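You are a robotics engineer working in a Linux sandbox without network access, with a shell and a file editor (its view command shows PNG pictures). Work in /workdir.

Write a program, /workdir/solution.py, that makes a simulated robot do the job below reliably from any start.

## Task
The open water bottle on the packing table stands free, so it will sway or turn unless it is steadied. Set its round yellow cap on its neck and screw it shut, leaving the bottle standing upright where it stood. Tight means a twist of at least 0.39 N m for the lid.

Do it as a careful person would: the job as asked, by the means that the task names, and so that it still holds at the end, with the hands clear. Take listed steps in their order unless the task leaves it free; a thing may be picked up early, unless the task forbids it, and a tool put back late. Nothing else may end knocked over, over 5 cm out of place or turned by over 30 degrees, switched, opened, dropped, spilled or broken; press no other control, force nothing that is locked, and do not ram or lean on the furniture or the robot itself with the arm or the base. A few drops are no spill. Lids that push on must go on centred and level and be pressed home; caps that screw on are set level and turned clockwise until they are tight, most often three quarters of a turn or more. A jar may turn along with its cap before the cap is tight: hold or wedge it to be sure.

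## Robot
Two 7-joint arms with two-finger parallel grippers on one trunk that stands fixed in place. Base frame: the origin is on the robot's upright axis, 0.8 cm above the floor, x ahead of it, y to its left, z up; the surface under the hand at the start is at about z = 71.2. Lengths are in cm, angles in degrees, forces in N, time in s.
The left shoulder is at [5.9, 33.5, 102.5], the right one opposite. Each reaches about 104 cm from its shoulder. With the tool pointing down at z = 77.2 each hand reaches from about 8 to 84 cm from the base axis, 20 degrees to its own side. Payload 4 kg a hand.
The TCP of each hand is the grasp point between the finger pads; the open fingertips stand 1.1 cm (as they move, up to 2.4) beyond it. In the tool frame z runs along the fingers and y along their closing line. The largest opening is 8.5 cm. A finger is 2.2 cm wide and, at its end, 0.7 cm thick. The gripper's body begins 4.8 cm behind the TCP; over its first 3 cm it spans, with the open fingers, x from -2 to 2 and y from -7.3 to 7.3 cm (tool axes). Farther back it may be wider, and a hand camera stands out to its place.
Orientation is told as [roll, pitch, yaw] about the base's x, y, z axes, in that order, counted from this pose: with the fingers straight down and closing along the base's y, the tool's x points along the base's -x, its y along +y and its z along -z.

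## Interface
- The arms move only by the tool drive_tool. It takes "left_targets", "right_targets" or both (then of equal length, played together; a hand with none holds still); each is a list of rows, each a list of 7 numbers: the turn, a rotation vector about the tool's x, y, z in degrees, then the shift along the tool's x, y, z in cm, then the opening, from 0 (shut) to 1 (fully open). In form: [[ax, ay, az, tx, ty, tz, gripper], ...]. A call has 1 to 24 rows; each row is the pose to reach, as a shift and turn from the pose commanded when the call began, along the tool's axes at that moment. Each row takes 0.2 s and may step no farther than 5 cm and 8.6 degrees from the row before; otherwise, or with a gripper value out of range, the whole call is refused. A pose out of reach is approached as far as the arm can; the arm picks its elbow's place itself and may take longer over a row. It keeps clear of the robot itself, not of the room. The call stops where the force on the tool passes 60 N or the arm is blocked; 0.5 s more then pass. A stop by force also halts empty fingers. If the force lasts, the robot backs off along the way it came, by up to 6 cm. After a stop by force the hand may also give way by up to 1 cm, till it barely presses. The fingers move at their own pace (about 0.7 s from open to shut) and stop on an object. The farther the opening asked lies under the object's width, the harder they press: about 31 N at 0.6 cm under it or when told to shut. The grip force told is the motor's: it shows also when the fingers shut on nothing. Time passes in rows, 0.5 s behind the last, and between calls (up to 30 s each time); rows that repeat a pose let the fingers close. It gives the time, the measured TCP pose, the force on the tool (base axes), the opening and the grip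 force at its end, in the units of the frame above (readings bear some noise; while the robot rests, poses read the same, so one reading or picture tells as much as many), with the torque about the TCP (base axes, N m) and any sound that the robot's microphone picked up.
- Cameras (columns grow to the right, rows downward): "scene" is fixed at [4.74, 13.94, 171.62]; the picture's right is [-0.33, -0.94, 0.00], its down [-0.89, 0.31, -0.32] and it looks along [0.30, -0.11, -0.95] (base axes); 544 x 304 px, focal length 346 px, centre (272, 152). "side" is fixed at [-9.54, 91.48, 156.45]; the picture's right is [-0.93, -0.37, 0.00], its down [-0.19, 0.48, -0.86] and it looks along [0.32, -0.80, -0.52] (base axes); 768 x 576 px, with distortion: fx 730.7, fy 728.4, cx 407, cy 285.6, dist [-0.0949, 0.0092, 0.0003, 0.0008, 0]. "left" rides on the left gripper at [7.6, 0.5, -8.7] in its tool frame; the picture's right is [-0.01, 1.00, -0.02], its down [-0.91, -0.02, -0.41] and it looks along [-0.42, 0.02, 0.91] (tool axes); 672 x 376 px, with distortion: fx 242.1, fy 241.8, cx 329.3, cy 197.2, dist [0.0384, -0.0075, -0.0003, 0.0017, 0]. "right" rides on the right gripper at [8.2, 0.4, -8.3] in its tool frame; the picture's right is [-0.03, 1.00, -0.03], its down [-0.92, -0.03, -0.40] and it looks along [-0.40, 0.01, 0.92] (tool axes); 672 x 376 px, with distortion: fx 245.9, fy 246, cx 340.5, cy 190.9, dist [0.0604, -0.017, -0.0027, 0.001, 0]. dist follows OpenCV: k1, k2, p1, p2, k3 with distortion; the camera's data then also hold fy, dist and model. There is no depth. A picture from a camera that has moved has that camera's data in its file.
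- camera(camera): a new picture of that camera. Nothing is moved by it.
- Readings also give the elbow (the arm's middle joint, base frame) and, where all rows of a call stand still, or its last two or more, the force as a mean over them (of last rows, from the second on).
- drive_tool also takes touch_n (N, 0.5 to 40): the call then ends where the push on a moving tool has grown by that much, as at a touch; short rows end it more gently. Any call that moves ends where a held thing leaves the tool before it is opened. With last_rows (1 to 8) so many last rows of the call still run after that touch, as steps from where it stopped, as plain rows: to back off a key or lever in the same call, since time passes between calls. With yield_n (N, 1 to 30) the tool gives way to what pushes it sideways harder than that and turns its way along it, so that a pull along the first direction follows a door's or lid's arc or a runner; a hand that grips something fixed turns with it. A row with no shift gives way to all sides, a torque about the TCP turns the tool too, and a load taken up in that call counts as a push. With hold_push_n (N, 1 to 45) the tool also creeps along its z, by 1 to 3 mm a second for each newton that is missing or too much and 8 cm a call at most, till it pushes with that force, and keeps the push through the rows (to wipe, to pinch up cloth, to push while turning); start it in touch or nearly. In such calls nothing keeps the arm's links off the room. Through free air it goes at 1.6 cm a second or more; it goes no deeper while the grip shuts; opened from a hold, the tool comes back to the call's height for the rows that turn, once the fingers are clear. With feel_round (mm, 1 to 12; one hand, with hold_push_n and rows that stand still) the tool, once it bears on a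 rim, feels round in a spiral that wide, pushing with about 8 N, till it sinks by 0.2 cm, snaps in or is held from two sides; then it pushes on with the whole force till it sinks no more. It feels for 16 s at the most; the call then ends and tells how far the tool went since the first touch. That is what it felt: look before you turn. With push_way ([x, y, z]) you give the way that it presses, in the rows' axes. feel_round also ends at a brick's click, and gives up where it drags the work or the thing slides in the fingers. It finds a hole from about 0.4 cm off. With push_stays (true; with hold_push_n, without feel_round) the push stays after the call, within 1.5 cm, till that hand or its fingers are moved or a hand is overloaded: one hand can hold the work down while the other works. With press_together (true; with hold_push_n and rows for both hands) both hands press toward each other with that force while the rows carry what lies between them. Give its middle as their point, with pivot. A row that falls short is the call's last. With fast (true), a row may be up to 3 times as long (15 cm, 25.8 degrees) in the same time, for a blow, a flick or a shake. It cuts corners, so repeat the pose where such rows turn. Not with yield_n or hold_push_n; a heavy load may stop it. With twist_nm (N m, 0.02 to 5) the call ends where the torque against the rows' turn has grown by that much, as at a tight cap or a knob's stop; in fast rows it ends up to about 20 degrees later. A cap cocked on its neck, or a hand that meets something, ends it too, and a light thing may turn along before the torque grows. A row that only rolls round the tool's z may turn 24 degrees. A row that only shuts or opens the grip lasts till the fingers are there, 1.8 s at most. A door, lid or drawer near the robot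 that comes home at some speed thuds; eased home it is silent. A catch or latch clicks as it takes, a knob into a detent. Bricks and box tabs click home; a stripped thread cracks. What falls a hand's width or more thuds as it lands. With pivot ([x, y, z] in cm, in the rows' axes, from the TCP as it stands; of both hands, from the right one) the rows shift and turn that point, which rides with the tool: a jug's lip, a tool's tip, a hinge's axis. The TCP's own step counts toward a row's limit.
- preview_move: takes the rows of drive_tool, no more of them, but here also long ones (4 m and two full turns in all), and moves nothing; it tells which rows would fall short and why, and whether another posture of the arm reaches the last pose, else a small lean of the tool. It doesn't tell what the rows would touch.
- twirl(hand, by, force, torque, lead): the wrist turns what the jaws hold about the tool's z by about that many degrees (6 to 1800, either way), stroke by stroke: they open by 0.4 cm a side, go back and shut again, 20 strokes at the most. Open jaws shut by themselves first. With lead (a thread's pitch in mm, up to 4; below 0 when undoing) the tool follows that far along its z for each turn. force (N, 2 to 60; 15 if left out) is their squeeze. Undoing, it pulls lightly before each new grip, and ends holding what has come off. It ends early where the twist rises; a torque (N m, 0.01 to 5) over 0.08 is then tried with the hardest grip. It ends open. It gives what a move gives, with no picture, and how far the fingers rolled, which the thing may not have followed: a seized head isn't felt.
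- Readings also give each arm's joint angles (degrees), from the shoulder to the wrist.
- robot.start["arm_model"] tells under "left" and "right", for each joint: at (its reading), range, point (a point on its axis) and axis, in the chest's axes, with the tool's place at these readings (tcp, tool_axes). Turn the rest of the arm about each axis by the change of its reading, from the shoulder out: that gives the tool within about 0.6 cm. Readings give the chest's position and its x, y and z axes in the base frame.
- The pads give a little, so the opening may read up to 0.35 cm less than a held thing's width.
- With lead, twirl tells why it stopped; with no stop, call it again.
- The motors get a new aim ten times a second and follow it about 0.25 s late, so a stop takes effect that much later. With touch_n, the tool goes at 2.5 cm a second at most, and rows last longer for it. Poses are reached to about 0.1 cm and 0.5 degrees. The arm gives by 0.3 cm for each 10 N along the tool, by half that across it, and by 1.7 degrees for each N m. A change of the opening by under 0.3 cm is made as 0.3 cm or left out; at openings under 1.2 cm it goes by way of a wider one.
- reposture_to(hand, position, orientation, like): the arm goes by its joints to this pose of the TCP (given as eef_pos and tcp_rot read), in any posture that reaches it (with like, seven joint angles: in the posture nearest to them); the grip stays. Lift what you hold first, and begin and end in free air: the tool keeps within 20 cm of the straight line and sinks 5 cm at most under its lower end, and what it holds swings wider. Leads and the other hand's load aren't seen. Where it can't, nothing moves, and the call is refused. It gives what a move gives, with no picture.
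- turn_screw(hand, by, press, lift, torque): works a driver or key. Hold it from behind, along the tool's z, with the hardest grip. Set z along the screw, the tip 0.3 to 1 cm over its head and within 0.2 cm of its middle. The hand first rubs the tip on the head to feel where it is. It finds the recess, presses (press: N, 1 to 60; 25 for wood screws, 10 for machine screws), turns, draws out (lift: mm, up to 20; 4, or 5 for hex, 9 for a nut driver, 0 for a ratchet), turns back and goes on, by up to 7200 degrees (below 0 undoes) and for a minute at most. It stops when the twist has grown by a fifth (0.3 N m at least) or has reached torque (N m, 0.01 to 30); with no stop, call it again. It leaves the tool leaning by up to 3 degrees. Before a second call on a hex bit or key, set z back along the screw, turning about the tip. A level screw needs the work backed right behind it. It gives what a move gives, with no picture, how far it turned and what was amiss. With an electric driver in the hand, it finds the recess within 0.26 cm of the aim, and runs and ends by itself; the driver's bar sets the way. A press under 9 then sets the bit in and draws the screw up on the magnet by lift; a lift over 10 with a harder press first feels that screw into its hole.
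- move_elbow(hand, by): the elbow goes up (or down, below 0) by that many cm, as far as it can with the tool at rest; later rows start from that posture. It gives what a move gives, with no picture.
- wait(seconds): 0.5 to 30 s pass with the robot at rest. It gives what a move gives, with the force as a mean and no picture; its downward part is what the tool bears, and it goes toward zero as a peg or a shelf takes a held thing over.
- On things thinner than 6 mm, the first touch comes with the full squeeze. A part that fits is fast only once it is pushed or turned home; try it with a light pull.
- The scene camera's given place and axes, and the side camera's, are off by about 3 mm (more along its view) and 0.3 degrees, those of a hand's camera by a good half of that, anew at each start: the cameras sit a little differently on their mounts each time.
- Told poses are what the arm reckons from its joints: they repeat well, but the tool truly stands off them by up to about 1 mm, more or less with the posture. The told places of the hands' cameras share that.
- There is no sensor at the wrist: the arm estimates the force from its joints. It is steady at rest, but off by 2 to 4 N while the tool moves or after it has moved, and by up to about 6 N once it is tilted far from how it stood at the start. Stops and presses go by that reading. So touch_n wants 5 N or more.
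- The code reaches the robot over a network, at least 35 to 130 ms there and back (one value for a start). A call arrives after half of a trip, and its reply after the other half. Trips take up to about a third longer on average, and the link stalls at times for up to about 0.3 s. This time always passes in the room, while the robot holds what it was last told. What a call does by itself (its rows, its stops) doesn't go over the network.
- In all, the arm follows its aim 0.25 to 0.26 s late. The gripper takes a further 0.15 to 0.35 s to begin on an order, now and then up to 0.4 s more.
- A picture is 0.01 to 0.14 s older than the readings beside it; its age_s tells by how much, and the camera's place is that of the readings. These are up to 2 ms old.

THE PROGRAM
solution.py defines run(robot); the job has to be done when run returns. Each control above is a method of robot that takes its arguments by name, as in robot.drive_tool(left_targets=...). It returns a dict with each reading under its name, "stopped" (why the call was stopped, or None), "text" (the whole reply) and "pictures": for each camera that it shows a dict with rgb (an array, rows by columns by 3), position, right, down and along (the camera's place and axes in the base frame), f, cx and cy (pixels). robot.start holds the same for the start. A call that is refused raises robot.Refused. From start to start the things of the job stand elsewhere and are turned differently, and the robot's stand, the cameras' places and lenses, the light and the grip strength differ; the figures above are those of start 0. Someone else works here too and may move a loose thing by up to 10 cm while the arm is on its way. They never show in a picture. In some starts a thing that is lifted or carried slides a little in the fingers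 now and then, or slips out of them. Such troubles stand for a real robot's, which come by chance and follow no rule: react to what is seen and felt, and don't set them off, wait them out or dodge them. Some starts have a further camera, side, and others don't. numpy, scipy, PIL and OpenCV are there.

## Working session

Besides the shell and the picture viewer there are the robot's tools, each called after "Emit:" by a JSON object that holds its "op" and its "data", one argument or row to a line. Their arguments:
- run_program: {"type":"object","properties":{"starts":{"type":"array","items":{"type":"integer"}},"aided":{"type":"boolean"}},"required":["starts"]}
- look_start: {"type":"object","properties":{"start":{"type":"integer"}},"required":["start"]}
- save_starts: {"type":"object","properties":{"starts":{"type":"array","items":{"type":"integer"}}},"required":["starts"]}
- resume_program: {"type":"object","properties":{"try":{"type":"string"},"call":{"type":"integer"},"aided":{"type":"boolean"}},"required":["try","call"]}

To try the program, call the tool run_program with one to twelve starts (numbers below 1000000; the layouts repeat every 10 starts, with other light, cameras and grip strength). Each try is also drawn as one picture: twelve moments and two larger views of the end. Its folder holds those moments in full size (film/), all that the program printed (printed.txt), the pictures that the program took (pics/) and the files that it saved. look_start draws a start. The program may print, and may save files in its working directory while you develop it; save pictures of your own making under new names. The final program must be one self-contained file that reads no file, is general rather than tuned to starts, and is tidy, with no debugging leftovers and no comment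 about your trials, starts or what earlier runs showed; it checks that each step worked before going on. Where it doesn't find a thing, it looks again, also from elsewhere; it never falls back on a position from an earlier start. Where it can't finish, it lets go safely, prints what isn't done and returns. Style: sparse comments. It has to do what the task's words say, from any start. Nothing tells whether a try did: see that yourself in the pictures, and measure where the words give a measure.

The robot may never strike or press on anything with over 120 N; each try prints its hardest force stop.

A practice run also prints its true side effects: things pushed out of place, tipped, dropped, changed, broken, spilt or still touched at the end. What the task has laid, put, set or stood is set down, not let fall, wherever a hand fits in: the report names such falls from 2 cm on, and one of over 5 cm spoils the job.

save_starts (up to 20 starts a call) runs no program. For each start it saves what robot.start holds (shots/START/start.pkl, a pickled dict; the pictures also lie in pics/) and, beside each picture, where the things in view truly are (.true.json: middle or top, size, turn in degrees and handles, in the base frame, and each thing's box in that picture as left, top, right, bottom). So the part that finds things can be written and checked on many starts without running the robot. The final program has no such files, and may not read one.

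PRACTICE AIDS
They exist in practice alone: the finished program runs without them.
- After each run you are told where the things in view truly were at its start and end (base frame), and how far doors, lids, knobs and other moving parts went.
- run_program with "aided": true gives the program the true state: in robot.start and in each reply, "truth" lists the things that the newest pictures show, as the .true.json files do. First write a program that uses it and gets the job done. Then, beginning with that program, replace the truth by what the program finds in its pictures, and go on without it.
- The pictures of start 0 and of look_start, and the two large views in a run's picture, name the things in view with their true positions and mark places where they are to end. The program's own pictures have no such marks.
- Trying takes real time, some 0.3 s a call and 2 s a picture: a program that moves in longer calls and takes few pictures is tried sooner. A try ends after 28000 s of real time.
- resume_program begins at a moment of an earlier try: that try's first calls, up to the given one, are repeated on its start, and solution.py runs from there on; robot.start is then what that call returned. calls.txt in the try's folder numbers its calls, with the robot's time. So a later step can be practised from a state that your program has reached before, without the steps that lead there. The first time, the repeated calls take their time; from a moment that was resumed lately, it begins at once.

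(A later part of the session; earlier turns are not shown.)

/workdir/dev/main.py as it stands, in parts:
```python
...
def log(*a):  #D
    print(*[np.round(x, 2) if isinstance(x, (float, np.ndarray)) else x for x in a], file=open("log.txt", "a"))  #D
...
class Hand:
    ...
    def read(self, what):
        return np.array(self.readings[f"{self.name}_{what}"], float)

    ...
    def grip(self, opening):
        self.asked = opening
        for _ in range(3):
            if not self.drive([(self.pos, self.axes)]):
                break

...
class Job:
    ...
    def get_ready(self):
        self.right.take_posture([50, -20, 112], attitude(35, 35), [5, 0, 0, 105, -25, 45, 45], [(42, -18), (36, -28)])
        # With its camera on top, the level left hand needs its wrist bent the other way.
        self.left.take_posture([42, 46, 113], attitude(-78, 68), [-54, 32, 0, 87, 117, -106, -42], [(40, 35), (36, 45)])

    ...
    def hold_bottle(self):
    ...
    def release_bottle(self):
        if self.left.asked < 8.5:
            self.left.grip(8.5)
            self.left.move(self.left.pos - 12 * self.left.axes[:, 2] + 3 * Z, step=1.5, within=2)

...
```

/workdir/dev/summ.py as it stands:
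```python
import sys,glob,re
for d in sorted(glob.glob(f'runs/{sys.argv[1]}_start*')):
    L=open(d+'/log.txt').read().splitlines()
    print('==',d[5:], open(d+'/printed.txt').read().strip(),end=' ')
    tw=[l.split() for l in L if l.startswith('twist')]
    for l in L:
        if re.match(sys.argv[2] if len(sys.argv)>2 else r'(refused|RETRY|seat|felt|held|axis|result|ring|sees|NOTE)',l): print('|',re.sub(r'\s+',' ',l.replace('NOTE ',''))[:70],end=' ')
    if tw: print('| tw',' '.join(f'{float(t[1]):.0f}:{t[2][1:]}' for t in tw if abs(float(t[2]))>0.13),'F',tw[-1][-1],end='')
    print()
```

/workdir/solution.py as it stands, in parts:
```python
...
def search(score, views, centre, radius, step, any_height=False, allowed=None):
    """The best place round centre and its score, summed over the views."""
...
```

Emit:
{"op": "run_program", "data": {
  "starts": [10,11,14,18,12,19,16,17],
  "aided": true
}}

```text
start 10: the program ran to its end; ended at 353 s after 277 calls; force stops 0; side effects: none; picture: runs/048_start10/film.png
truly, at the start (base frame, cm): water bottle middle [26.2, 12.2, 83.0], turned 163.0 degrees; storage box rear latch middle [55.5, 18.6, 86.4], turned to 92.0 degrees (shut 0.0, open 120.0); sponge middle [46.3, 34.1, 74.0]; cotton swab middle [61.0, 29.4, 77.4], turned 117.0 degrees; cotton swab middle [62.2, 27.9, 77.1], turned 93.0 degrees; cotton swab middle [61.3, 28.2, 76.5], turned -73.0 degrees; lid middle [45.8, -10.4, 73.0], turned 139.0 degrees; cotton swab middle [59.2, 29.5, 75.2], turned 109.0 degrees; cotton swab middle [63.0, 24.4, 77.2], turned 157.0 degrees; cotton swab middle [62.1, 27.3, 76.5], turned 116.0 degrees; cotton swab middle [58.5, 30.1, 74.5], turned 107.0 degrees; cotton swab middle [61.5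, 27.6, 75.6], turned 119.0 degrees; storage box middle [71.4, 32.5, 85.0], turned 110.0 degrees; cotton swab middle [63.5, 28.6, 77.0], turned 149.0 degrees; cotton swab middle [63.7, 28.3, 76.7], turned -104.0 degrees; cotton swab middle [59.6, 29.6, 74.2], turned 89.0 degrees
truly, at the end (base frame, cm): water bottle middle [26.2, 12.2, 83.0], turned 165.0 degrees; lid middle [26.2, 12.2, 93.4], turned -137.0 degrees; sponge middle [46.3, 34.1, 74.0]; storage box rear latch middle [55.5, 18.6, 86.4], turned to 92.0 degrees (shut 0.0, open 120.0); spare zip bag middle [52.0, 8.1, 72.8]; spare zip bag middle [51.9, 8.2, 72.5]; spare zip bag middle [51.7, 7.3, 72.5]; spare zip bag middle [51.8, 7.5, 72.7]; spare zip bag middle [52.2, 7.9, 72.6]; spare zip bag middle [52.3, 7.8, 72.4]; cotton swab middle [62.2, 21.9, 74.0], turned 114.0 degrees; cotton swab middle [63.4, 19.9, 75.4], turned 105.0 degrees; cotton swab middle [63.9, 19.6, 74.1], turned 98.0 degrees; cotton swab middle [67.1, 18.1, 73.9], turned 112.0 degrees
truly, parts that move: storage box rear latch turns from 0 (shut) to 120 (open) degrees: 92 at the start, 92 to 92 on the way, 92 at the end

start 11: the program ran to its end; ended at 354 s after 275 calls; force stops 0; side effects: none; picture: runs/048_start11/film.png
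truly, at the start (base frame, cm): water bottle middle [34.2, 18.3, 82.6], turned -6.0 degrees; storage box rear latch middle [64.7, 5.3, 85.9], turned to 92.0 degrees (shut 0.0, open 120.0); sponge middle [58.1, 18.4, 73.5]; cotton swab middle [71.4, 15.5, 76.9], turned 111.0 degrees; lid middle [44.7, -19.5, 72.6], turned 47.0 degrees; cotton swab middle [69.7, 15.8, 74.7], turned 103.0 degrees; cotton swab middle [69.0, 16.5, 74.0], turned 101.0 degrees; cotton swab middle [71.6, 14.3, 76.0], turned -79.0 degrees; cotton swab middle [72.4, 13.8, 76.6], turned 86.0 degrees; card packing tray middle [67.5, 37.0, 74.9], turned 104.0 degrees; cotton swab middle [72.2, 13.2, 76.0], turned 109.0 degrees; cotton swab middle [70.0, 15.9, 73.7], turned 83.0 degrees; cotton swab middle [71.2, 16.1, 74.2], turned 104.0 degrees; cotton swab middle [73.2, 18.5, 75.2], turned -134.0 degrees; cotton swab middle [71.7, 13.6, 75.1], turned 112.0 degrees; storage box middle [82.1, 17.4, 84.5], turned 104.0 degrees
truly, at the end (base frame, cm): water bottle middle [34.1, 18.3, 82.6], turned -6.0 degrees; lid middle [34.1, 18.3, 92.9], turned 151.0 degrees; sponge middle [58.1, 18.4, 73.5]; storage box rear latch middle [64.7, 5.3, 85.9], turned to 92.0 degrees (shut 0.0, open 120.0); card packing tray middle [67.5, 37.0, 74.9], turned 104.0 degrees; cotton swab middle [69.0, 16.5, 74.0], turned 101.0 degrees; spare zip bag middle [60.0, -4.7, 72.3]; spare zip bag middle [59.9, -4.6, 72.0]; cotton swab middle [69.7, 15.8, 74.7], turned 103.0 degrees; spare zip bag middle [59.7, -5.4, 72.0]; spare zip bag middle [59.8, -5.2, 72.2]; spare zip bag middle [60.2, -4.9, 72.1]; cotton swab middle [71.4, 15.5, 76.9], turned 111.0 degrees; spare zip bag middle [60.3, -5.0, 71.9]; cotton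 swab middle [70.0, 15.9, 73.7], turned 83.0 degrees; cotton swab middle [71.6, 14.3, 76.0], turned -79.0 degrees
truly, parts that move: storage box rear latch turns from 0 (shut) to 120 (open) degrees: 92 at the start, 92 to 92 on the way, 92 at the end

start 14: the program ran to its end; ended at 365 s after 285 calls; force stops 0; side effects: none; picture: runs/048_start14/film.png
truly, at the start (base frame, cm): water bottle middle [50.1, 17.3, 82.7], turned 15.0 degrees; lid middle [38.9, -13.3, 72.7], turned 33.0 degrees; storage box rear latch middle [62.8, 10.7, 86.0], turned to 92.0 degrees (shut 0.0, open 120.0)
truly, at the end (base frame, cm): water bottle middle [50.2, 17.4, 82.7], turned 13.0 degrees; lid middle [50.2, 17.4, 93.0], turned 164.0 degrees; sponge middle [57.4, 26.4, 73.7]; storage box rear latch middle [62.8, 10.7, 86.0], turned to 92.0 degrees (shut 0.0, open 120.0); cotton swab middle [67.1, 21.8, 74.1], turned 100.0 degrees; cotton swab middle [67.8, 21.2, 74.8], turned 102.0 degrees; cotton swab middle [68.1, 21.2, 73.8], turned 83.0 degrees; cotton swab middle [69.5, 20.8, 77.0], turned 111.0 degrees; cotton swab middle [69.2, 24.3, 73.3], turned 161.0 degrees; cotton swab middle [69.3, 21.4, 74.4], turned 104.0 degrees; cotton swab middle [69.7, 19.6, 76.2], turned -79.0 degrees; cotton swab middle [69.3, 21.6, 73.7], turned -104.0 degrees; cotton swab middle [69.2, 22.2, 73.0], turned 85.0 degrees; cotton swab middle [69.8, 19.0, 75.3], turned 112.0 degrees; cotton swab middle [70.5, 19.2, 76.7], turned 86.0 degrees; cotton swab middle [70.8, 23.0, 74.5], turned -162.0 degrees
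truly, parts that move: storage box rear latch turns from 0 (shut) to 120 (open) degrees: 92 at the start, 92 to 92 on the way, 92 at the end

start 18: the program ran to its end; ended at 362 s after 286 calls; force stops 0; side effects: none; picture: runs/048_start18/film.png
truly, at the start (base frame, cm): water bottle middle [47.7, 5.2, 81.9], turned -152.0 degrees; storage box rear latch middle [62.6, 22.6, 85.2], turned to 92.0 degrees (shut 0.0, open 120.0); lid middle [54.2, -3.2, 71.9], turned 84.0 degrees; cotton swab pack middle [68.0, -7.6, 77.5], turned 90.0 degrees; cotton swab pack middle [69.7, -24.9, 77.5], turned 93.0 degrees; cotton swab pack middle [69.4, -19.5, 75.7], turned 93.0 degrees; cotton swab pack middle [69.5, -13.4, 75.7], turned 93.0 degrees; cotton swab pack middle [70.9, -25.6, 75.7], turned 93.0 degrees; cotton swab pack middle [70.2, -18.9, 73.9], turned 93.0 degrees; cotton swab pack middle [70.1, -7.1, 75.7], turned 92.0 degrees
truly, at the end (base frame, cm): water bottle middle [47.7, 5.4, 81.9], turned -152.0 degrees; lid middle [47.7, 5.4, 92.2], turned -83.0 degrees; storage box rear latch middle [62.6, 22.6, 85.2], turned to 92.0 degrees (shut 0.0, open 120.0); spare zip bag middle [59.2, 12.1, 71.6]; spare zip bag middle [58.9, 11.3, 71.4]; spare zip bag middle [59.1, 12.2, 71.3]; spare zip bag middle [59.0, 11.5, 71.5]; spare zip bag middle [59.4, 11.9, 71.4]; spare zip bag middle [59.5, 11.8, 71.3]; cotton swab middle [70.4, 24.0, 74.2], turned 105.0 degrees; cotton swab middle [69.3, 26.0, 72.8], turned 115.0 degrees; cotton swab middle [66.2, 33.6, 74.0], turned 110.0 degrees; cotton swab middle [71.0, 24.3, 74.4], turned 148.0 degrees; cotton swab middle [65.5, 34.2, 73.3], turned 108.0 degrees; cotton swab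 middle [70.5, 25.4, 73.8], turned 82.0 degrees; sponge middle [51.6, 43.1, 72.9]
truly, parts that move: storage box rear latch turns from 0 (shut) to 120 (open) degrees: 92 at the start, 92 to 92 on the way, 92 at the end

start 12: the program ran to its end; ended at 370 s after 285 calls; force stops 0; side effects: none; picture: runs/048_start12/film.png
truly, at the start (base frame, cm): water bottle middle [38.2, 30.0, 83.3], turned -159.0 degrees; storage box rear latch middle [61.4, 12.2, 86.6], turned to 92.0 degrees (shut 0.0, open 120.0); lid middle [40.9, -9.2, 73.3], turned 51.0 degrees; spare zip bag middle [56.5, 1.4, 72.8]; spare zip bag middle [56.9, 2.2, 73.0]; spare zip bag middle [56.6, 1.6, 72.9]; spare zip bag middle [56.8, 2.3, 72.7]; spare zip bag middle [57.0, 1.9, 72.8]; spare zip bag middle [57.1, 1.8, 72.6]; cotton swab pack middle [63.0, -11.3, 77.1], turned 85.0 degrees; cotton swab pack middle [63.4, -11.1, 75.3], turned 85.0 degrees; cotton swab pack middle [63.4, -18.3, 78.9], turned 84.0 degrees; cotton swab middle [69.4, 12.8, 75.6], turned 99.0 degrees; cotton swab pack middle [65.3, -10.2, 73.5], turned 85.0 degrees; sponge middle [52.3, 31.5, 74.2]; cotton swab middle [69.5, 17.2, 77.4], turned 151.0 degrees
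truly, at the end (base frame, cm): water bottle middle [38.2, 30.2, 83.3], turned -155.0 degrees; lid middle [38.2, 30.2, 93.6], turned 149.0 degrees; sponge middle [52.3, 31.5, 74.2]; storage box rear latch middle [61.4, 12.2, 86.6], turned to 92.0 degrees (shut 0.0, open 120.0); card packing tray middle [64.7, 45.1, 75.6], turned 87.0 degrees; cotton swab middle [65.6, 23.4, 74.7], turned 101.0 degrees; cotton swab middle [66.3, 22.7, 75.4], turned 103.0 degrees; cotton swab middle [68.0, 22.4, 77.6], turned 112.0 degrees; cotton swab middle [66.6, 22.8, 74.4], turned 83.0 degrees; cotton swab middle [68.2, 21.2, 76.7], turned -78.0 degrees; cotton swab middle [69.0, 20.8, 77.3], turned 87.0 degrees; cotton swab middle [67.8, 23.0, 74.9], turned 105.0 degrees; cotton swab middle [67.6, 25.9, 73.9], turned 162.0 degrees; cotton swab middle [68.3, 20.6, 75.9], turned 113.0 degrees; cotton swab middle [68.9, 20.2, 76.8], turned 110.0 degrees; cotton swab middle [67.8, 23.2, 74.3], turned -103.0 degrees
truly, parts that move: storage box rear latch turns from 0 (shut) to 120 (open) degrees: 92 at the start, 92 to 92 on the way, 92 at the end

start 19: the program ran to its end; ended at 366 s after 284 calls; force stops 0; side effects: none; picture: runs/048_start19/film.png
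truly, at the start (base frame, cm): water bottle middle [68.2, 7.2, 83.0], turned 65.0 degrees
truly, at the end (base frame, cm): water bottle middle [68.2, 7.1, 83.0], turned 69.0 degrees; lid middle [68.2, 7.1, 93.4], turned 143.0 degrees; sponge middle [86.9, 30.3, 74.0]; storage box rear latch middle [97.3, 13.2, 86.4], turned to 92.0 degrees (shut 0.0, open 120.0); spare zip bag middle [94.6, 2.6, 72.7]; spare zip bag middle [94.4, 2.7, 72.5]; spare zip bag middle [94.3, 1.7, 72.5]; spare zip bag middle [94.4, 2.0, 72.7]; spare zip bag middle [94.8, 2.4, 72.6]; spare zip bag middle [94.9, 2.3, 72.4]; cotton swab middle [103.8, 17.1, 74.0], turned 118.0 degrees; cotton swab middle [105.0, 16.6, 74.9], turned 85.0 degrees; cotton swab middle [105.1, 15.1, 75.4], turned 109.0 degrees; cotton swab middle [105.0, 20.0, 74.8], turned -106.0 degrees; cotton swab middle [105.7, 15.5, 75.6], turned 152.0 degrees; card packing tray middle [94.9, 46.3, 75.4], turned 96.0 degrees
truly, parts that move: storage box rear latch turns from 0 (shut) to 120 (open) degrees: 92 at the start, 92 to 92 on the way, 92 at the end

start 16: the program ran to its end; ended at 367 s after 293 calls; force stops 0; side effects: none; picture: runs/048_start16/film.png
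truly, at the start (base frame, cm): water bottle middle [37.2, -4.0, 82.5], turned -140.0 degrees; storage box rear latch middle [60.0, 9.3, 85.9], turned to 92.0 degrees (shut 0.0, open 120.0); cotton swab pack middle [61.5, -38.6, 78.2], turned 87.0 degrees; cotton swab pack middle [61.8, -21.2, 78.2], turned 84.0 degrees; cotton swab pack middle [61.7, -33.3, 76.4], turned 87.0 degrees; cotton swab pack middle [62.6, -27.2, 76.4], turned 87.0 degrees; sponge middle [51.4, 23.4, 73.5]; cotton swab pack middle [62.5, -39.5, 76.4], turned 87.0 degrees; cotton swab pack middle [62.6, -32.7, 74.6], turned 87.0 degrees; cotton swab pack middle [63.9, -21.0, 76.4], turned 85.0 degrees; cotton swab pack middle [63.9, -26.7, 74.6], turned 87.0 degrees; cotton swab pack middle [63.6, -39.0, 74.6], turned 87.0 degrees; cotton swab middle [66.7, 19.5, 76.9], turned 111.0 degrees; cotton swab pack middle [63.3, -14.4, 76.4], turned 84.0 degrees; cotton swab pack middle [63.8, -31.8, 72.8], turned 87.0 degrees; cotton swab pack middle [64.6, -20.6, 74.6], turned 86.0 degrees
truly, at the end (base frame, cm): water bottle middle [37.3, -4.0, 82.5], turned -140.0 degrees; lid middle [37.3, -4.0, 92.9], turned -73.0 degrees; storage box rear latch middle [60.0, 9.3, 85.9], turned to 92.0 degrees (shut 0.0, open 120.0); spare zip bag middle [55.3, -0.7, 72.2]; sponge middle [51.4, 23.4, 73.5]; spare zip bag middle [55.0, -1.5, 72.0]; spare zip bag middle [55.3, -0.6, 72.0]; spare zip bag middle [55.1, -1.3, 72.2]; spare zip bag middle [55.5, -0.9, 72.1]; spare zip bag middle [55.6, -1.0, 71.9]; cotton swab pack middle [63.3, -14.4, 76.4], turned 84.0 degrees; cotton swab pack middle [63.7, -14.2, 74.6], turned 84.0 degrees; cotton swab pack middle [61.8, -21.2, 78.2], turned 84.0 degrees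; cotton swab pack middle [65.6, -13.3, 72.8], turned 84.0 degrees; cotton swab pack middle [63.9, -21.0, 76.4], turned 85.0 degrees; cotton swab pack middle [64.6, -20.6, 74.6], turned 86.0 degrees
truly, parts that move: storage box rear latch turns from 0 (shut) to 120 (open) degrees: 92 at the start, 92 to 92 on the way, 92 at the end

start 17: the program ran to its end; ended at 551 s after 420 calls; force stops 0; side effects: none; picture: runs/048_start17/film.png
truly, at the start (base frame, cm): water bottle middle [72.1, 8.0, 83.2], turned -121.0 degrees
truly, at the end (base frame, cm): water bottle middle [72.2, 8.1, 83.2], turned -121.0 degrees; lid middle [72.2, 8.1, 93.6], turned -168.0 degrees; sponge middle [81.5, 31.1, 74.2]; storage box rear latch middle [91.9, 16.4, 86.5], turned to 92.0 degrees (shut 0.0, open 120.0); spare zip bag middle [88.8, 5.8, 72.9]; spare zip bag middle [88.7, 5.9, 72.6]; spare zip bag middle [88.5, 5.0, 72.7]; spare zip bag middle [88.6, 5.2, 72.8]; spare zip bag middle [89.0, 5.6, 72.7]; spare zip bag middle [89.1, 5.5, 72.6]; cotton swab middle [94.5, 28.1, 74.6], turned 109.0 degrees; cotton swab middle [95.3, 27.5, 75.3], turned 111.0 degrees; cotton swab middle [95.7, 27.6, 74.3], turned 91.0 degrees; cotton swab middle [97.1, 27.4, 77.5], turned 119.0 degrees; cotton swab middle [97.4, 26.3, 76.7], turned -71.0 degrees; cotton swab middle [97.6, 25.6, 75.8], turned 121.0 degrees
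truly, parts that move: storage box rear latch turns from 0 (shut) to 120 (open) degrees: 92 at the start, 92 to 92 on the way, 92 at the end
```

```bash
cd /workdir && cp dev/main.py solution.py; python dev/summ.py 048 '(RETRY|seat|felt|NOTE tight|NOTE --|NOTE hollow|find_bottle|plan)'
```

```text
== 048_start10  | find_bottle [26.27 12. 92.7 ] 2.6333323 [26.1 11.83 92.7 ] 0.97074586 | find_bottle [26.27 12. 92.7 ] 2.636217 [26.27 11.83 92.7 ] 0.97195405 | plan [ 3.57 19.47 30.41 0. ] 30.41 | hollow 0.93280274 | ---- real | plan [ 3.37 23.83 67.01 24. ] 27.01 | RETRY the cap isn't where it was | plan [ 3.57 18.13 31.94 24. ] 31.94 | hollow 0.40809256 | hollow 0.4577161 | seat [-0.05 0. 0.05] [ 2.5 -7.8 -2.7] | tight 265.0 0.59 | tw 250:.24 253:.35 256:.41 259:.53 262:.59 265:.65 F 15.3
== 048_start11  | find_bottle [34.27 18.4 91.8 ] 2.1248777 [34.6 18.23 91.8 ] 0.7502287 | find_bottle [34.27 18.4 91.8 ] 2.1014602 [34.6 18.23 91.8 ] 0.76589066 | plan [ 3.57 29.46 20.02 0. ] 20.02 | hollow 0.9479722 | ---- real | plan [ 3.27 35.96 72.48 24. ] 12.48 | RETRY the cap isn't where it was | plan [ 3.39 29.78 19.92 18. ] 19.92 | hollow 0.54329437 | hollow 0.55598795 | seat [-0.06 0. -0.05] [ 2.2 -3.2 -1. ] | tight 265.0 0.59 | tw 250:.24 253:.29 256:.35 259:.47 262:.59 265:.65 F 16.9
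== 048_start12  | find_bottle [38.53 29.87 92.7 ] 3.1006281 [38.53 29.53 92.7 ] 0.959588 | find_bottle [38.53 29.87 92.7 ] 3.0016665 [38.53 29.7 92.7 ] 0.9602079 | plan [ 3.27 30.19 34.7 10. ] 34.7 | hollow 0.9650734 | ---- real | plan [ 3.27 35.05 90.22 24. ] 30.22 | RETRY the cap isn't where it was | plan [ 3.46 30.46 45.29 22. ] 35.29 | hollow 0.4596115 | hollow 0.4264021 | seat [-0.06 0.02 0.64] [ 2.5 -1.4 -1.7] | felt [-0.06 0.06 0.61] [ 1.5 -2.7 7. ] None | felt [-0.3 0.1 -0.02] [ 1.6 -0.8 -1.3] stopped in row 4 (right hand):  | tight 268.0 0.65 | tw 250:.29 253:.35 256:.41 259:.47 262:.53 265:.65 268:.71 F 13.9
== 048_start14  | find_bottle [50.27 17.33 92.4 ] 2.232096 [50.27 17.67 92.4 ] 0.8102381 | find_bottle [50.27 17.33 92.4 ] 2.2263937 [50.27 17.67 92.4 ] 0.815915 | plan [ 3.51 21.23 31.17 2. ] 31.17 | hollow 0.9384637 | ---- real | plan [ 3.17 30.24 105.4 24. ] 25.4 | RETRY the cap isn't where it was | plan [ 3.32 23.07 81.58 24. ] 31.58 | hollow 0.5095102 | hollow 0.49361345 | seat [-0.04 0.02 0.08] [-2.1 3.2 4.3] | tight 268.0 0.59 | tw 250:.29 253:.29 256:.41 259:.47 262:.53 265:.59 268:.65 F 16.1
== 048_start16  | find_bottle [37.2 -4. 92.1] 3.26789 [37.37 -4.33 92.1 ] 0.9197685 | find_bottle [37.2 -4. 92.1] 3.2802248 [37.37 -4.33 92.1 ] 0.9200173 | plan [ 3.42 2.85 -0.95 0. ] 29.05 | hollow 0.9567916 | ---- real | plan [ 3.39 4.59 23.89 18. ] 23.89 | RETRY the cap isn't where it was | plan [ 3.42 2.87 58.93 24. ] 28.93 | hollow 0.5049797 | hollow 0.64277345 | seat [0.03 0.01 0.93] [-0.7 1. 0.9] | felt [0.01 0.01 0.9 ] [-0.4 0.5 7.2] None | felt [-0.27 0.16 0.14] [0. 0.4 0.9] stopped in row 4 (right hand): it  | tight 268.0 0.65 | tw 250:.24 253:.41 256:.41 259:.47 262:.53 265:.65 268:.65 F 13.4
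== 048_start17  | find_bottle [72.4 8. 92.7] 3.2782593 [72.07 7.67 92.7 ] 0.9182105 | find_bottle [72.4 8. 92.7] 3.2707489 [72.07 7.67 92.7 ] 0.91172284 | plan [ 2.81 10.08 17.39 22. ] 17.39 | hollow 0.9543314 | ---- real | plan [ 3.52 14.69 13.83 24. ] 13.83 | RETRY the cap isn't where it was | plan [ 3.52 9.78 17.62 24. ] 17.62 | hollow 0.36623874 | hollow 0.47254407 | RETRY the cap didn't come to rest on the bottle's mouth | plan [ 3.52 9.6 17.76 24. ] 17.76 | hollow 0.36303303 | hollow 0.43833494 | RETRY the cap didn't come to rest on the bottle's mouth | plan [ 3.52 9.6 17.76 24. ] 17.76 | hollow 0.35653213 | hollow 0.4476201 | RETRY the cap didn't come to rest on the bottle's mouth | plan [ 3.52 9.17 18.07 24. ] 18.07 | hollow 0.3557232 | hollow 0.43812492 | seat [-0.01 -0.07 -0.17] [-1. 1.5 3.1] | tight 265.0 0.47 | tw 90:0.18 130:.18 133:.18 139:.24 142:.18 145:.18 148:.24 151:.18 154:.18 157:.24 160:.24 163:.18 166:.18 169:.24 172:.24 175:.18 178:.18 180:.18 183:.06 250:.29 253:.24 256:.47 259:.88 262:.35 265:.41 F 17.0
== 048_start18  | find_bottle [47.87 5.33 91.5 ] 3.43568 [47.87 5.17 91.5 ] 0.9259732 | find_bottle [47.87 5.33 91.5 ] 3.4926624 [47.87 5.17 91.5 ] 0.9165712 | plan [ 3.32 2.91 -17.79 0. ] 32.21 | hollow 0.9501389 | ---- real | plan [ 3.57 6.67 28.01 24. ] 28.01 | RETRY the cap isn't where it was | plan [ 3.47 2.51 51.99 24. ] 31.99 | hollow 0.3984007 | hollow 0.39987528 | seat [-0.05 0. 0.14] [ 1.1 -5.6 -2. ] | tight 268.0 0.59 | tw 250:.24 253:.29 256:.35 259:.35 262:.59 265:.53 268:.59 F 14.4
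== 048_start19  | find_bottle [68.13 7.73 92.7 ] 2.416608 [68.3 7.57 92.7 ] 0.9053267 | find_bottle [68.13 7.73 92.7 ] 2.389151 [68.47 7.57 92.7 ] 0.8996171 | plan [ 2.85 12.75 17.71 24. ] 17.71 | hollow 0.95919335 | ---- real | plan [ 3.57 15.1 14.4 24. ] 14.4 | RETRY the cap isn't where it was | plan [ 3.57 12.62 17.84 24. ] 17.84 | hollow 0.5647621 | hollow 0.58111 | seat [0.02 0.01 0.65] [1.3 0.6 1.6] | felt [0.03 0.02 0.65] [-0.7 -1.1 6.9] None | felt [-0.17 -0.18 0.02] [1.9 0.3 1. ] stopped in row 4 (right hand): i | tight 265.0 0.65 | tw 250:.29 253:.35 256:.47 259:.47 262:.65 265:.65 F 15.2
```

```bash
cd /workdir && awk '/NOTE ---- real/{c=1} c' runs/048_start17/log.txt | awk '/^sees/{c=1} c' | head -22 | sed -E 's/ +/ /g' | cut -c1-190; echo; grep '^axis\|^twist' runs/048_start17/log.txt | sed -E 's/ +/ /g' | awk 'NR<16 || NR>30'; grep '^pic' runs/048_start17/log.txt | tail -6
```

```text
sees_higher -0.02 spread [ 0.05 -0.28 0.02]
 223.9 r [81.68 -9.35 75.21] e 0.07 o 5.47 0.2 [21, 68, 10, 50, -14, 39, 8] 
pic 48 right sight_cap [([72.2, 8.0, 83.2], -119.0, 0), ([82.2, -9.5, 73.2], 58.0, 180)]
sight [82.07 -9.25 73.14] 0.88761467 0.03
 225.4 r [81.7 -9.36 75.24] e 0.04 o 3.17 17.4 [20, 68, 9, 50, -14, 39, 8] 
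pic 49 right sight_cap [([72.2, 8.0, 83.2], -119.0, 0), ([82.1, -9.2, 73.2], 59.0, 180)]
sight [81.97 -9.03 73.14] 0.85927504 0.24
NOTE in_hand [-0.49 -0.23 2.08] [-0.52 -0.23 2.07]
 226.8 r [81.8 -9.34 77.25] e 0.06 o 3.17 17.6 [21, 66, 10, 50, -14, 41, 7] 
 229.8 r [81.69 -9.21 99.46] e 0.17 o 3.17 18.0 [20, 57, 11, 28, -11, 71, 3] 
ring [72.22 8.3 92.48] [0.03 0.1 0.01] [0.45 0.47]
 231.8 r [72.03 3.34 98.62] e 0.07 o 3.17 18.0 [40, 52, 20, 42, -5, 66, -27] 
pic 50 right sight_cap [([72.2, 8.0, 83.2], -119.0, 0), ([72.5, 3.2, 96.6], 43.0, 180)]
sight [72.33 3.51 96.52] 0.9044547 0.09
held [-0.16 -0.08 -0.37]
 233.1 r [71.96 8.08 98. ] e 0.09 o 3.17 17.7 [42, 58, 20, 30, -5, 73, -31] 
 236.3 r [72.01 8.11 96.53] e 0.47 o 3.17 18.2 [42, 58, 20, 33, -5, 70, -31] 
 237.7 r [71.98 8.11 96.52] e 0.46 o 3.17 18.0 [43, 58, 20, 34, -5, 68, -31] 
 239.1 r [71.99 8.12 96.51] e 0.45 o 3.17 17.9 [42, 58, 20, 33, -5, 69, -31] 
RETRY the cap didn't come to rest on the bottle's mouth
 240.2 r [71.76 8.09 98.09] e 1.39 o 3.17 17.7 [42, 58, 20, 28, -5, 74, -31] 
 242.4 r [ 81.71 -9.48 100.19] e 0.12 o 3.17 18.5 [19, 57, 10, 28, -10, 72, 3] 

axis [72.28 8.13 93.79] seat-axis [-0.06 -0.22 0. ] swing 30
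twist 10.0 0.0 -0.1 -0.28 [-0.8 0.6 -0.7] 5.69 16.4
twist 20.0 0.06 -0.07 -0.32 [-1.4 -0.2 -0.8] 5.69 16.4
twist 30.0 0.06 -0.21 -0.34 [-1.8 -0.2 -0.5] 5.69 17.4
twist 40.0 0.06 0.02 -0.43 [ 0.3 1.4 -0.7] 5.69 16.9
twist 50.0 0.12 0.0 -0.44 [-1.1 0.8 -1.3] 5.69 16.9
twist 60.0 0.0 -0.06 -0.38 [ 1.1 0.3 -0.6] 5.69 17.0
twist 70.0 -0.0 -0.08 -0.27 [-1.5 0.9 -0.2] 5.69 16.8
twist 80.0 -0.0 -0.15 -0.22 [-0.5 1.1 -0.4] 5.69 17.1
twist 90.0 -0.18 -0.07 -0.13 [ 0.3 0.7 -0.7] 5.69 16.6
twist 100.0 -0.12 -0.14 -0.11 [-1.6 0.7 -1.3] 5.69 16.8
twist 110.0 -0.12 0.12 -0.23 [-1.3 -0.1 -0.3] 5.69 17.1
twist 120.0 -0.06 0.1 -0.12 [-1.7 -0.1 -0.8] 5.69 17.0
twist 130.0 0.18 -0.02 -0.28 [-0.7 0. -1.2] 5.69 16.5
twist 133.0 0.18 0.06 -0.28 [-0.4 -0.8 -0.8] 5.69 17.1
twist 180.0 0.18 0.06 -0.52 [-1.4 -0.8 -1.1] 5.69 17.0
twist 183.0 1.06 -0.1 -0.61 [-2.1 -0.1 2.5] 5.69 17.0
twist 186.0 -0.0 -0.09 -0.62 [-1.3 1.4 0.9] 5.69 16.3
twist 189.0 -0.0 -0.12 -0.55 [ 0.1 0.5 -0.8] 5.69 17.2
twist 199.0 0.06 0.0 -0.56 [-0.9 0.6 0.1] 5.69 16.6
twist 209.0 -0.0 -0.16 -0.63 [-0.8 0.2 -1. ] 5.69 17.1
twist 219.0 -0.0 0.05 -0.69 [-1.7 -0.1 -0.1] 5.69 16.6
twist 229.0 0.06 -0.13 -0.67 [-1.6 -1.3 2. ] 5.69 16.9
twist 239.0 -0.0 0.13 -0.73 [-0.9 -0.8 1.6] 5.69 16.6
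twist 240.0 -0.0 0.09 -0.73 [-0.4 -0.8 1.2] 5.69 16.8
twist 250.0 0.29 0.19 -0.77 [-1.9 0.1 0.1] 5.69 17.1
twist 253.0 0.24 0.21 -0.87 [-1.3 -0.5 -0.1] 5.69 16.9
twist 256.0 0.47 0.37 -0.94 [-2.8 0. -0.1] 5.69 16.9
twist 259.0 0.88 0.43 -1.03 [-2.6 -0.5 -0.9] 5.72 16.8
twist 262.0 0.35 0.53 -1.07 [-2.6 -0.1 -1.3] 5.72 17.0
twist 265.0 0.41 0.4 -0.94 [-2.1 -0.2 -1.5] 5.72 17.0
pic 89 right sight_cap [([72.2, 8.0, 83.2], -119.0, 0), ([72.3, 3.3, 96.6], 45.0, 180)]
pic 90 right seat_upturned_cap [([72.2, 8.1, 83.2], -119.0, 0), ([72.4, 8.0, 94.5], 45.0, 180)]
pic 91 right lower_onto_neck [([72.2, 8.1, 83.2], -119.0, 0), ([72.2, 8.1, 93.9], 94.0, 0)]
pic 92 right sight_cap [([72.2, 8.1, 83.2], -119.0, 0), ([72.2, 8.1, 93.8], 94.0, 0)]
pic 93 right sight_cap [([72.2, 8.1, 83.2], -119.0, 0), ([72.2, 8.1, 93.8], 94.0, 0)]
pic 94 left check_result [([72.2, 8.1, 83.2], -121.0, 0), ([72.2, 8.1, 93.6], -168.0, 0)]
```

```bash
cd /workdir && cat > dev/t17.py <<'E'
import sys,glob,re,numpy as np
R=[]
for d in sorted(sum([glob.glob(f'runs/{a}_start*') for a in sys.argv[1:]],[])):
    L=open(d+'/log.txt').read().splitlines()
    P=[eval(l[l.index('[(') :]) for l in L if l.startswith('pic') and '[(' in l]
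    T=[l.split() for l in L if l.startswith('twist')]
    N=[l for l in L if l.startswith('NOTE tight')]
    if not N or len(P[-1])<2 or len(P[-2])<2: continue
    a,b=P[-2],P[-1]
    bt=(a[0][1]-b[0][1]+180)%360-180; ct=(a[1][1]-b[1][1])%360
    R.append((ct-bt,bt,d[5:],N[-1][11:],[t[2] for t in T[-5:]],[t[3] for t in T[-5:]],T[-1][-1]))
R.sort()
for r in R[:12]+R[-3:]: print(*r)
print(len(R),np.percentile([r[0] for r in R],[0,10,50,90,100]),max(r[1] for r in R))
E
python dev/t17.py 040 044 045 046 048 | tr -d "',"
```

```text
257.0 20.0 044_start121 283.0 0.47 [0.12 0.18 0.24 0.47 0.47] [0.23 0.3 0.32 0.46 0.55] 11.4
259.0 0.0 046_start16 262.0 0.59 [0.29 0.41 0.41 0.59 0.59] [0.24 0.39 0.47 0.56 0.49] 13.6
259.0 6.0 044_start117 268.0 0.47 [0.41 0.47 0.47 0.47 0.47] [0.36 0.55 0.59 0.45 0.51] 14.8
259.0 21.0 040_start111 286.0 0.41 [0.24 0.18 0.12 0.41 0.59] [0.3 0.28 0.16 0.36 0.51] 12.9
260.0 0.0 045_start130 265.0 0.59 [0.35 0.41 0.59 0.53 0.71] [0.28 0.24 0.48 0.5 0.64] 15.7
260.0 1.0 044_start118 265.0 0.59 [0.35 0.47 0.53 0.59 0.65] [0.27 0.47 0.45 0.54 0.65] 17.2
260.0 1.0 048_start11 265.0 0.59 [0.29 0.35 0.47 0.59 0.65] [0.46 0.55 0.55 0.67 0.73] 16.9
260.0 2.0 048_start17 265.0 0.47 [0.24 0.47 0.88 0.35 0.41] [0.21 0.37 0.43 0.53 0.4] 17.0
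260.0 2.0 048_start18 268.0 0.59 [0.35 0.35 0.59 0.53 0.59] [0.56 0.67 0.72 0.75 0.85] 14.4
260.0 4.0 048_start16 268.0 0.65 [0.41 0.47 0.53 0.65 0.65] [0.46 0.4 0.62 0.7 0.67] 13.4
260.0 5.0 045_start107 268.0 0.47 [0.41 0.47 0.47 0.71 0.35] [0.32 0.43 0.3 0.46 0.34] 16.9
260.0 7.0 045_start5 271.0 0.47 [0.41 0.47 0.47 0.41 0.29] [0.38 0.36 0.45 0.36 0.34] 16.8
264.0 17.0 045_start123 286.0 0.41 [0.41 0.35 0.24 0.35 0.35] [0.42 0.47 0.32 0.2 0.19] 14.0
265.0 2.0 044_start114 271.0 0.65 [0.35 0.47 0.53 0.65 0.71] [0.2 0.46 0.4 0.46 0.56] 15.2
265.0 4.0 040_start105 271.0 0.53 [0.47 0.53 0.65 0.47 0.41] [0.3 0.44 0.5 0.23 0.24] 18.8
43 [257. 260. 262. 264. 265.] 21.0
```

```bash
cd /workdir && cat > dev/t18.py <<'E'
import sys,glob,re,numpy as np
R={}
for d in sorted(sum([glob.glob(f'runs/{a}_start*') for a in sys.argv[1:]],[])):
    L=open(d+'/log.txt').read().splitlines()
    P=[eval(l[l.index('[(') :]) for l in L if l.startswith('pic') and '[(' in l]
    T=[l.split() for l in L if l.startswith('twist')]
    if not T or len(P)<2: continue
    G=[re.search(r' o (\S+) (\S+)',l).groups() for l in L if re.match(r'\s+\S+ l ',l)]
    G=[g for g in G if float(g[0])<6.5][-1]
    bt=(P[-2][0][1]-P[-1][0][1]+180)%360-180
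    R[d.split('start')[1]]=(float(np.median([float(t[-1]) for t in T[-8:]])).__round__(1),T[-1][-2],G,bt,d[5:])
for r in sorted(R.values()): print(*r)
E
python dev/t18.py 039 040 044 045 046 048 | tr -d "',()" | paste - - ; grep -l 'HOLD_OPENING' runs/*/solution.py | xargs grep -h '^HOLD_OPENING' | sort | uniq -c; ls dev
```

```text
12.1 5.68 5.76 13.4 18.0 039_start77	12.6 5.73 5.8 14.0 12.0 039_start65
12.7 5.47 5.52 14.2 20.0 044_start121	13.0 5.63 5.7 13.3 4.0 048_start16
13.1 5.64 5.64 14.8 2.0 045_start104	13.1 5.68 5.68 13.3 1.0 039_start68
13.4 5.67 5.67 13.1 1.0 045_start128	13.4 5.67 5.67 13.2 0.0 045_start126
13.4 5.68 5.68 13.8 1.0 044_start120	13.5 5.68 5.73 14.2 0.0 045_start102
13.6 5.49 5.52 15.6 2.0 048_start12	13.6 5.64 5.72 11.6 1.0 039_start56
13.7 5.61 5.61 15.1 0.0 040_start110	14.2 5.63 5.63 13.8 2.0 048_start18
14.6 5.72 5.72 15.6 0.0 040_start106	14.7 5.72 5.72 14.3 17.0 045_start123
14.8 5.57 5.6 16.2 -1.0 048_start19	14.9 5.64 5.72 15.4 21.0 040_start111
15.1 5.67 5.67 15.6 -1.0 045_start122	15.1 5.69 5.72 15.1 -1.0 044_start116
15.1 5.89 5.89 14.8 6.0 044_start117	15.2 5.59 5.74 16.6 11.0 044_start115
15.2 5.64 5.64 14.9 1.0 040_start108	15.4 5.68 5.68 16.3 1.0 048_start10
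15.8 5.75 5.75 15.9 0.0 039_start61	15.9 5.64 5.68 15.2 2.0 045_start114
15.9 5.74 5.74 16.1 0.0 045_start130	16.1 5.67 5.71 16.3 0.0 039_start70
16.1 5.72 5.72 16.8 0.0 039_start62	16.5 5.59 5.59 16.5 1.0 039_start64
16.5 5.64 5.64 17.0 1.0 048_start14	16.6 5.8 5.8 20.2 0.0 040_start101
16.9 5.72 5.72 17.6 2.0 048_start17	16.9 5.77 5.77 17.5 1.0 048_start11
17.1 5.6 5.63 18.0 -1.0 039_start69	17.1 5.62 5.66 16.3 1.0 044_start118
17.2 5.64 5.64 17.5 0.0 040_start103	17.4 5.68 5.68 17.8 -1.0 044_start119
17.4 5.76 5.76 17.8 5.0 045_start107	17.5 5.64 5.68 18.0 -1.0 040_start100
17.9 5.6 5.6 18.9 -1.0 044_start109	18.1 5.72 5.72 19.1 0.0 044_start112
18.4 5.68 5.68 18.4 0.0 045_start113	18.6 5.68 5.68 19.1 -1.0 039_start63
19.2 5.74 5.8 19.1 7.0 045_start5	19.4 5.71 5.76 19.7 4.0 040_start105
20.0 5.68 5.68 21.3 0.0 045_start129	
    108 HOLD_OPENING = 5.3      # holds the twist without crushing the thin wall
base.py
cam.py
drops.py
e1.py
e10.py
e11.py
e2.py
e3.py
e4.py
e5.py
e6.py
e7.py
e8.py
e9.py
ed.py
kin.py
m1.png
m2.png
m3.png
main.py
main_v1.py
main_v2.py
main_v3.py
main_v4.py
mont.py
ov.py
rig.py
s.png
sheet.py
summ.py
t1.py
t10.py
t11.py
t12.py
t13.py
t14.py
t15.py
t16.py
t17.py
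t18.py
t2.py
t3.py
t4.py
t5.py
t6.py
t6b.py
t7.py
t8.py
t9.py
top.py
vis.py
y.py
zoom.py
```

```bash
cd /workdir && ls runs | cut -d_ -f1 | uniq | head -40 | tr '\n' ' '; ls runs/010_* | head; grep -rIl -i 'crush\|dent\|spil' runs --include=*.txt | head; for r in 003 004 005 006 007 008 009 010 011 012 013 014 015 016 017 018 019 020; do f=$(ls -d runs/${r}_* | head -1); echo $f $(grep -hE '^\s+(L|left|self\.left)\.(grip|squeeze)' $f/solution.py | tr -s ' ' | tr '\n' ';' | cut -c1-140); done
```

```text
002 003 004 005 006 007 008 009 011 012 013 014 015 016 017 018 019 020 021 022 023 024 025 026 027 028 029 030 032 033 034 035 036 037 038 039 040 041 042 043 runs/003_start3
runs/004_start3
runs/005_start3
runs/006_start3
runs/007_start3
runs/008_start3
runs/009_start3

runs/011_start0
runs/012_start12
runs/013_start12
runs/014_start12
runs/015_start12
runs/016_start12
runs/017_start3
runs/018_start12
runs/019_start12
runs/020_start12ls: cannot access 'runs/010_*': No such file or directory
ls: cannot access 'runs/010_*': No such file or directory
grep: /solution.py: No such file or directory
```

```bash
cd /workdir && grep -nE 'grip\(|g=|\.g *=' dev/e[1-7].py | grep -i 'L\.\|left' | cut -c1-170 | head -30; for d in runs/01[1-9]_* runs/02[0-4]_*; do echo $d $(grep -hoE 'L\.(grip|squeeze)\([^)]*\)' $d/solution.py | tr '\n' ' '); done | uniq -f1 | head -20
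```

```text
dev/e1.py:19:    b.go('left', w=6.2, tag='grip'); b.pic('left','grip')
dev/e1.py:29:    b.go('right', [B[0],B[1],zt+28], tag='over'); b.pic('right','over'); b.pic('left','over')
dev/e1.py:30:    b.go('right', [B[0],B[1],zt+21.3+2.55+.4], tag='over'); b.pic('right','over2'); b.pic('left','over2')
dev/e1.py:31:    b.go('right', [B[0],B[1],zt+21.3], step=.15, touch_n=6, tag='touch'); b.pic('right','on'); b.pic('left','on'); b.pic('scene','on')
dev/e3.py:29:    b.go('left', w=5.85, tag='grip'); b.pic('left','grip')
dev/e3.py:58:        if k==0: b.go('left',w=5.0,tag='firm'); b.pic('right','open1')
dev/e4.py:30:    b.go('left', w=7); b.go('left', w=5.3, tag='grip'); b.pic('left','grip')
dev/e7.py:18:    r.grip(5); show('open', False); l.grip(8.5); show('free')
runs/011_start0
```

```bash
cd /workdir && cat > dev/e12.py <<'E'


def run(robot):
    job = Job(robot)
    job.get_ready()
    job.hold_bottle()
    L = job.left
    last = {(68, 7): 5.0, (74, 15): 4.7, (34, 18): 4.4}.get(tuple(np.round(job.ring[:2] - 0.01).astype(int)), 4.7)
    out = [(5.3, float(L.read("opening")), float(L.read("finger_force")))]
    for w in (5.0, 4.7, 4.4):
        if w >= last:
            L.grip(7.0); L.grip(w)
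            out.append((w, float(L.read("opening")), float(L.read("finger_force"))))
    print(out)
    job.release_bottle()
E
cat dev/main.py dev/e12.py > solution.py
```

```text
(no output)
```

Emit:
{"op": "run_program", "data": {
  "starts": [129,105,121],
  "aided": true
}}

```text
start 129: the program ran to its end; ended at 48 s after 27 calls; force stops 0; side effects: none; picture: runs/049_start129/film.png
truly, at the start (base frame, cm): water bottle middle [68.2, 7.2, 82.0], turned 65.0 degrees
truly, at the end (base frame, cm): water bottle middle [68.3, 7.1, 82.0], turned 68.0 degrees; sponge middle [86.9, 30.3, 73.0]; storage box rear latch middle [97.3, 13.2, 85.3], turned to 92.0 degrees (shut 0.0, open 120.0); spare zip bag middle [94.6, 2.6, 71.7]; spare zip bag middle [94.4, 2.7, 71.5]; spare zip bag middle [94.3, 1.7, 71.5]; spare zip bag middle [94.4, 2.0, 71.6]; spare zip bag middle [94.8, 2.4, 71.6]; lid middle [86.9, -8.2, 72.0], turned 62.0 degrees; spare zip bag middle [94.9, 2.3, 71.4]; cotton swab middle [104.4, 19.5, 76.2], turned 161.0 degrees; cotton swab middle [103.6, 21.3, 73.0], turned 148.0 degrees; cotton swab middle [103.8, 17.1, 73.0], turned 118.0 degrees; cotton swab middle [103.9, 22.4, 74.0], turned 105.0 degrees; cotton swab middle [104.4, 21.9, 75.0], turned -133.0 degrees; cotton swab middle [104.3, 22.7, 73.8], turned 88.0 degrees
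truly, parts that move: storage box rear latch turns from 0 (shut) to 120 (open) degrees: 92 at the start, 92 to 92 on the way, 92 at the end
[(5.3, 5.68, 21.2), (5.0, 5.57, 28.2)]

start 105: the program ran to its end; ended at 52 s after 30 calls; force stops 0; side effects: none; picture: runs/049_start105/film.png
truly, at the start (base frame, cm): water bottle middle [74.5, 14.9, 83.4], turned -31.0 degrees
truly, at the end (base frame, cm): water bottle middle [74.7, 14.9, 83.4], turned -31.0 degrees; sponge middle [85.1, 19.7, 74.3]; card packing tray middle [97.0, 36.6, 75.7], turned 87.0 degrees; storage box rear latch middle [94.0, 3.6, 86.7], turned to 92.0 degrees (shut 0.0, open 120.0); cotton swab middle [98.0, 14.8, 74.8], turned 102.0 degrees; cotton swab middle [98.7, 14.2, 75.5], turned 104.0 degrees; cotton swab middle [99.1, 14.2, 74.5], turned 84.0 degrees; cotton swab middle [100.1, 17.3, 74.0], turned 163.0 degrees; cotton swab middle [100.5, 13.9, 77.7], turned 112.0 degrees; cotton swab middle [100.3, 14.5, 75.0], turned 105.0 degrees; cotton swab middle [100.1, 15.3, 73.7], turned 87.0 degrees; cotton swab middle [100.3, 14.6, 74.4], turned -103.0 degrees; cotton swab middle [100.7, 12.7, 76.8], turned -78.0 degrees; cotton swab middle [101.8, 16.1, 75.2], turned -161.0 degrees; cotton swab middle [102.2, 17.0, 76.0], turned -133.0 degrees; cotton swab middle [100.8, 12.0, 76.0], turned 113.0 degrees
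truly, parts that move: storage box rear latch turns from 0 (shut) to 120 (open) degrees: 92 at the start, 92 to 92 on the way, 92 at the end
[(5.3, 5.76, 20.0), (5.0, 5.57, 27.5), (4.7, 5.57, 26.5)]

start 121: the program ran to its end; ended at 51 s after 31 calls; force stops 0; side effects: water bottle broken; picture: runs/049_start121/film.png
truly, at the start (base frame, cm): water bottle middle [34.2, 18.3, 83.2], turned -6.0 degrees; storage box rear latch middle [64.7, 5.3, 86.5], turned to 92.0 degrees (shut 0.0, open 120.0); sponge middle [58.1, 18.4, 74.1]; lid middle [44.7, -19.5, 73.2], turned 47.0 degrees; spare zip bag middle [59.8, -5.2, 72.8]; spare zip bag middle [60.0, -4.7, 72.9]; spare zip bag middle [59.7, -5.4, 72.6]; spare zip bag middle [60.2, -4.9, 72.7]; spare zip bag middle [59.9, -4.6, 72.6]; spare zip bag middle [60.3, -5.0, 72.5]; card packing tray middle [67.5, 37.0, 75.5], turned 104.0 degrees; cotton swab pack middle [67.0, -17.8, 77.0], turned 85.0 degrees; cotton swab pack middle [66.4, -25.2, 78.8], turned 83.0 degrees; cotton swab middle [71.4, 15.5, 77.5], turned 111.0 degrees; cotton swab pack middle [67.4, -17.5, 75.2], turned 85.0 degrees; cotton swab middle [69.7, 15.8, 75.3], turned 103.0 degrees
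truly, at the end (base frame, cm): water bottle middle [34.5, 18.2, 83.2], turned -4.0 degrees; sponge middle [58.1, 18.4, 74.1]; cotton swab pack middle [66.4, -25.2, 78.8], turned 83.0 degrees; storage box rear latch middle [64.7, 5.3, 86.5], turned to 92.0 degrees (shut 0.0, open 120.0); lid middle [44.7, -19.5, 73.2], turned 47.0 degrees; cotton swab pack middle [67.0, -17.8, 77.0], turned 85.0 degrees; card packing tray middle [67.5, 37.0, 75.5], turned 104.0 degrees; cotton swab pack middle [68.5, -25.0, 77.0], turned 85.0 degrees; cotton swab pack middle [67.1, -31.2, 77.0], turned 86.0 degrees; cotton swab pack middle [67.4, -17.5, 75.2], turned 85.0 degrees; cotton swab pack middle [69.2, -24.6, 75.2], turned 86.0 degrees; cotton swab pack middle [66.3, -37.3, 77.0], turned 86.0 degrees; cotton swab middle [69.0, 16.5, 74.6], turned 101.0 degrees; cotton swab pack middle [68.5, -30.7, 75.2], turned 86.0 degrees; spare zip bag middle [59.7, -5.4, 72.6]; spare zip bag middle [59.8, -5.2, 72.8]
truly, parts that move: storage box rear latch turns from 0 (shut) to 120 (open) degrees: 92 at the start, 92 to 92 on the way, 92 at the end
[(5.3, 5.52, 15.9), (5.0, 5.29, 23.5), (4.7, 4.99, 17.8), (4.4, 4.76, 23.5)]
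```

```bash
cd /workdir && cp dev/main.py solution.py
```

```text
(no output)
```

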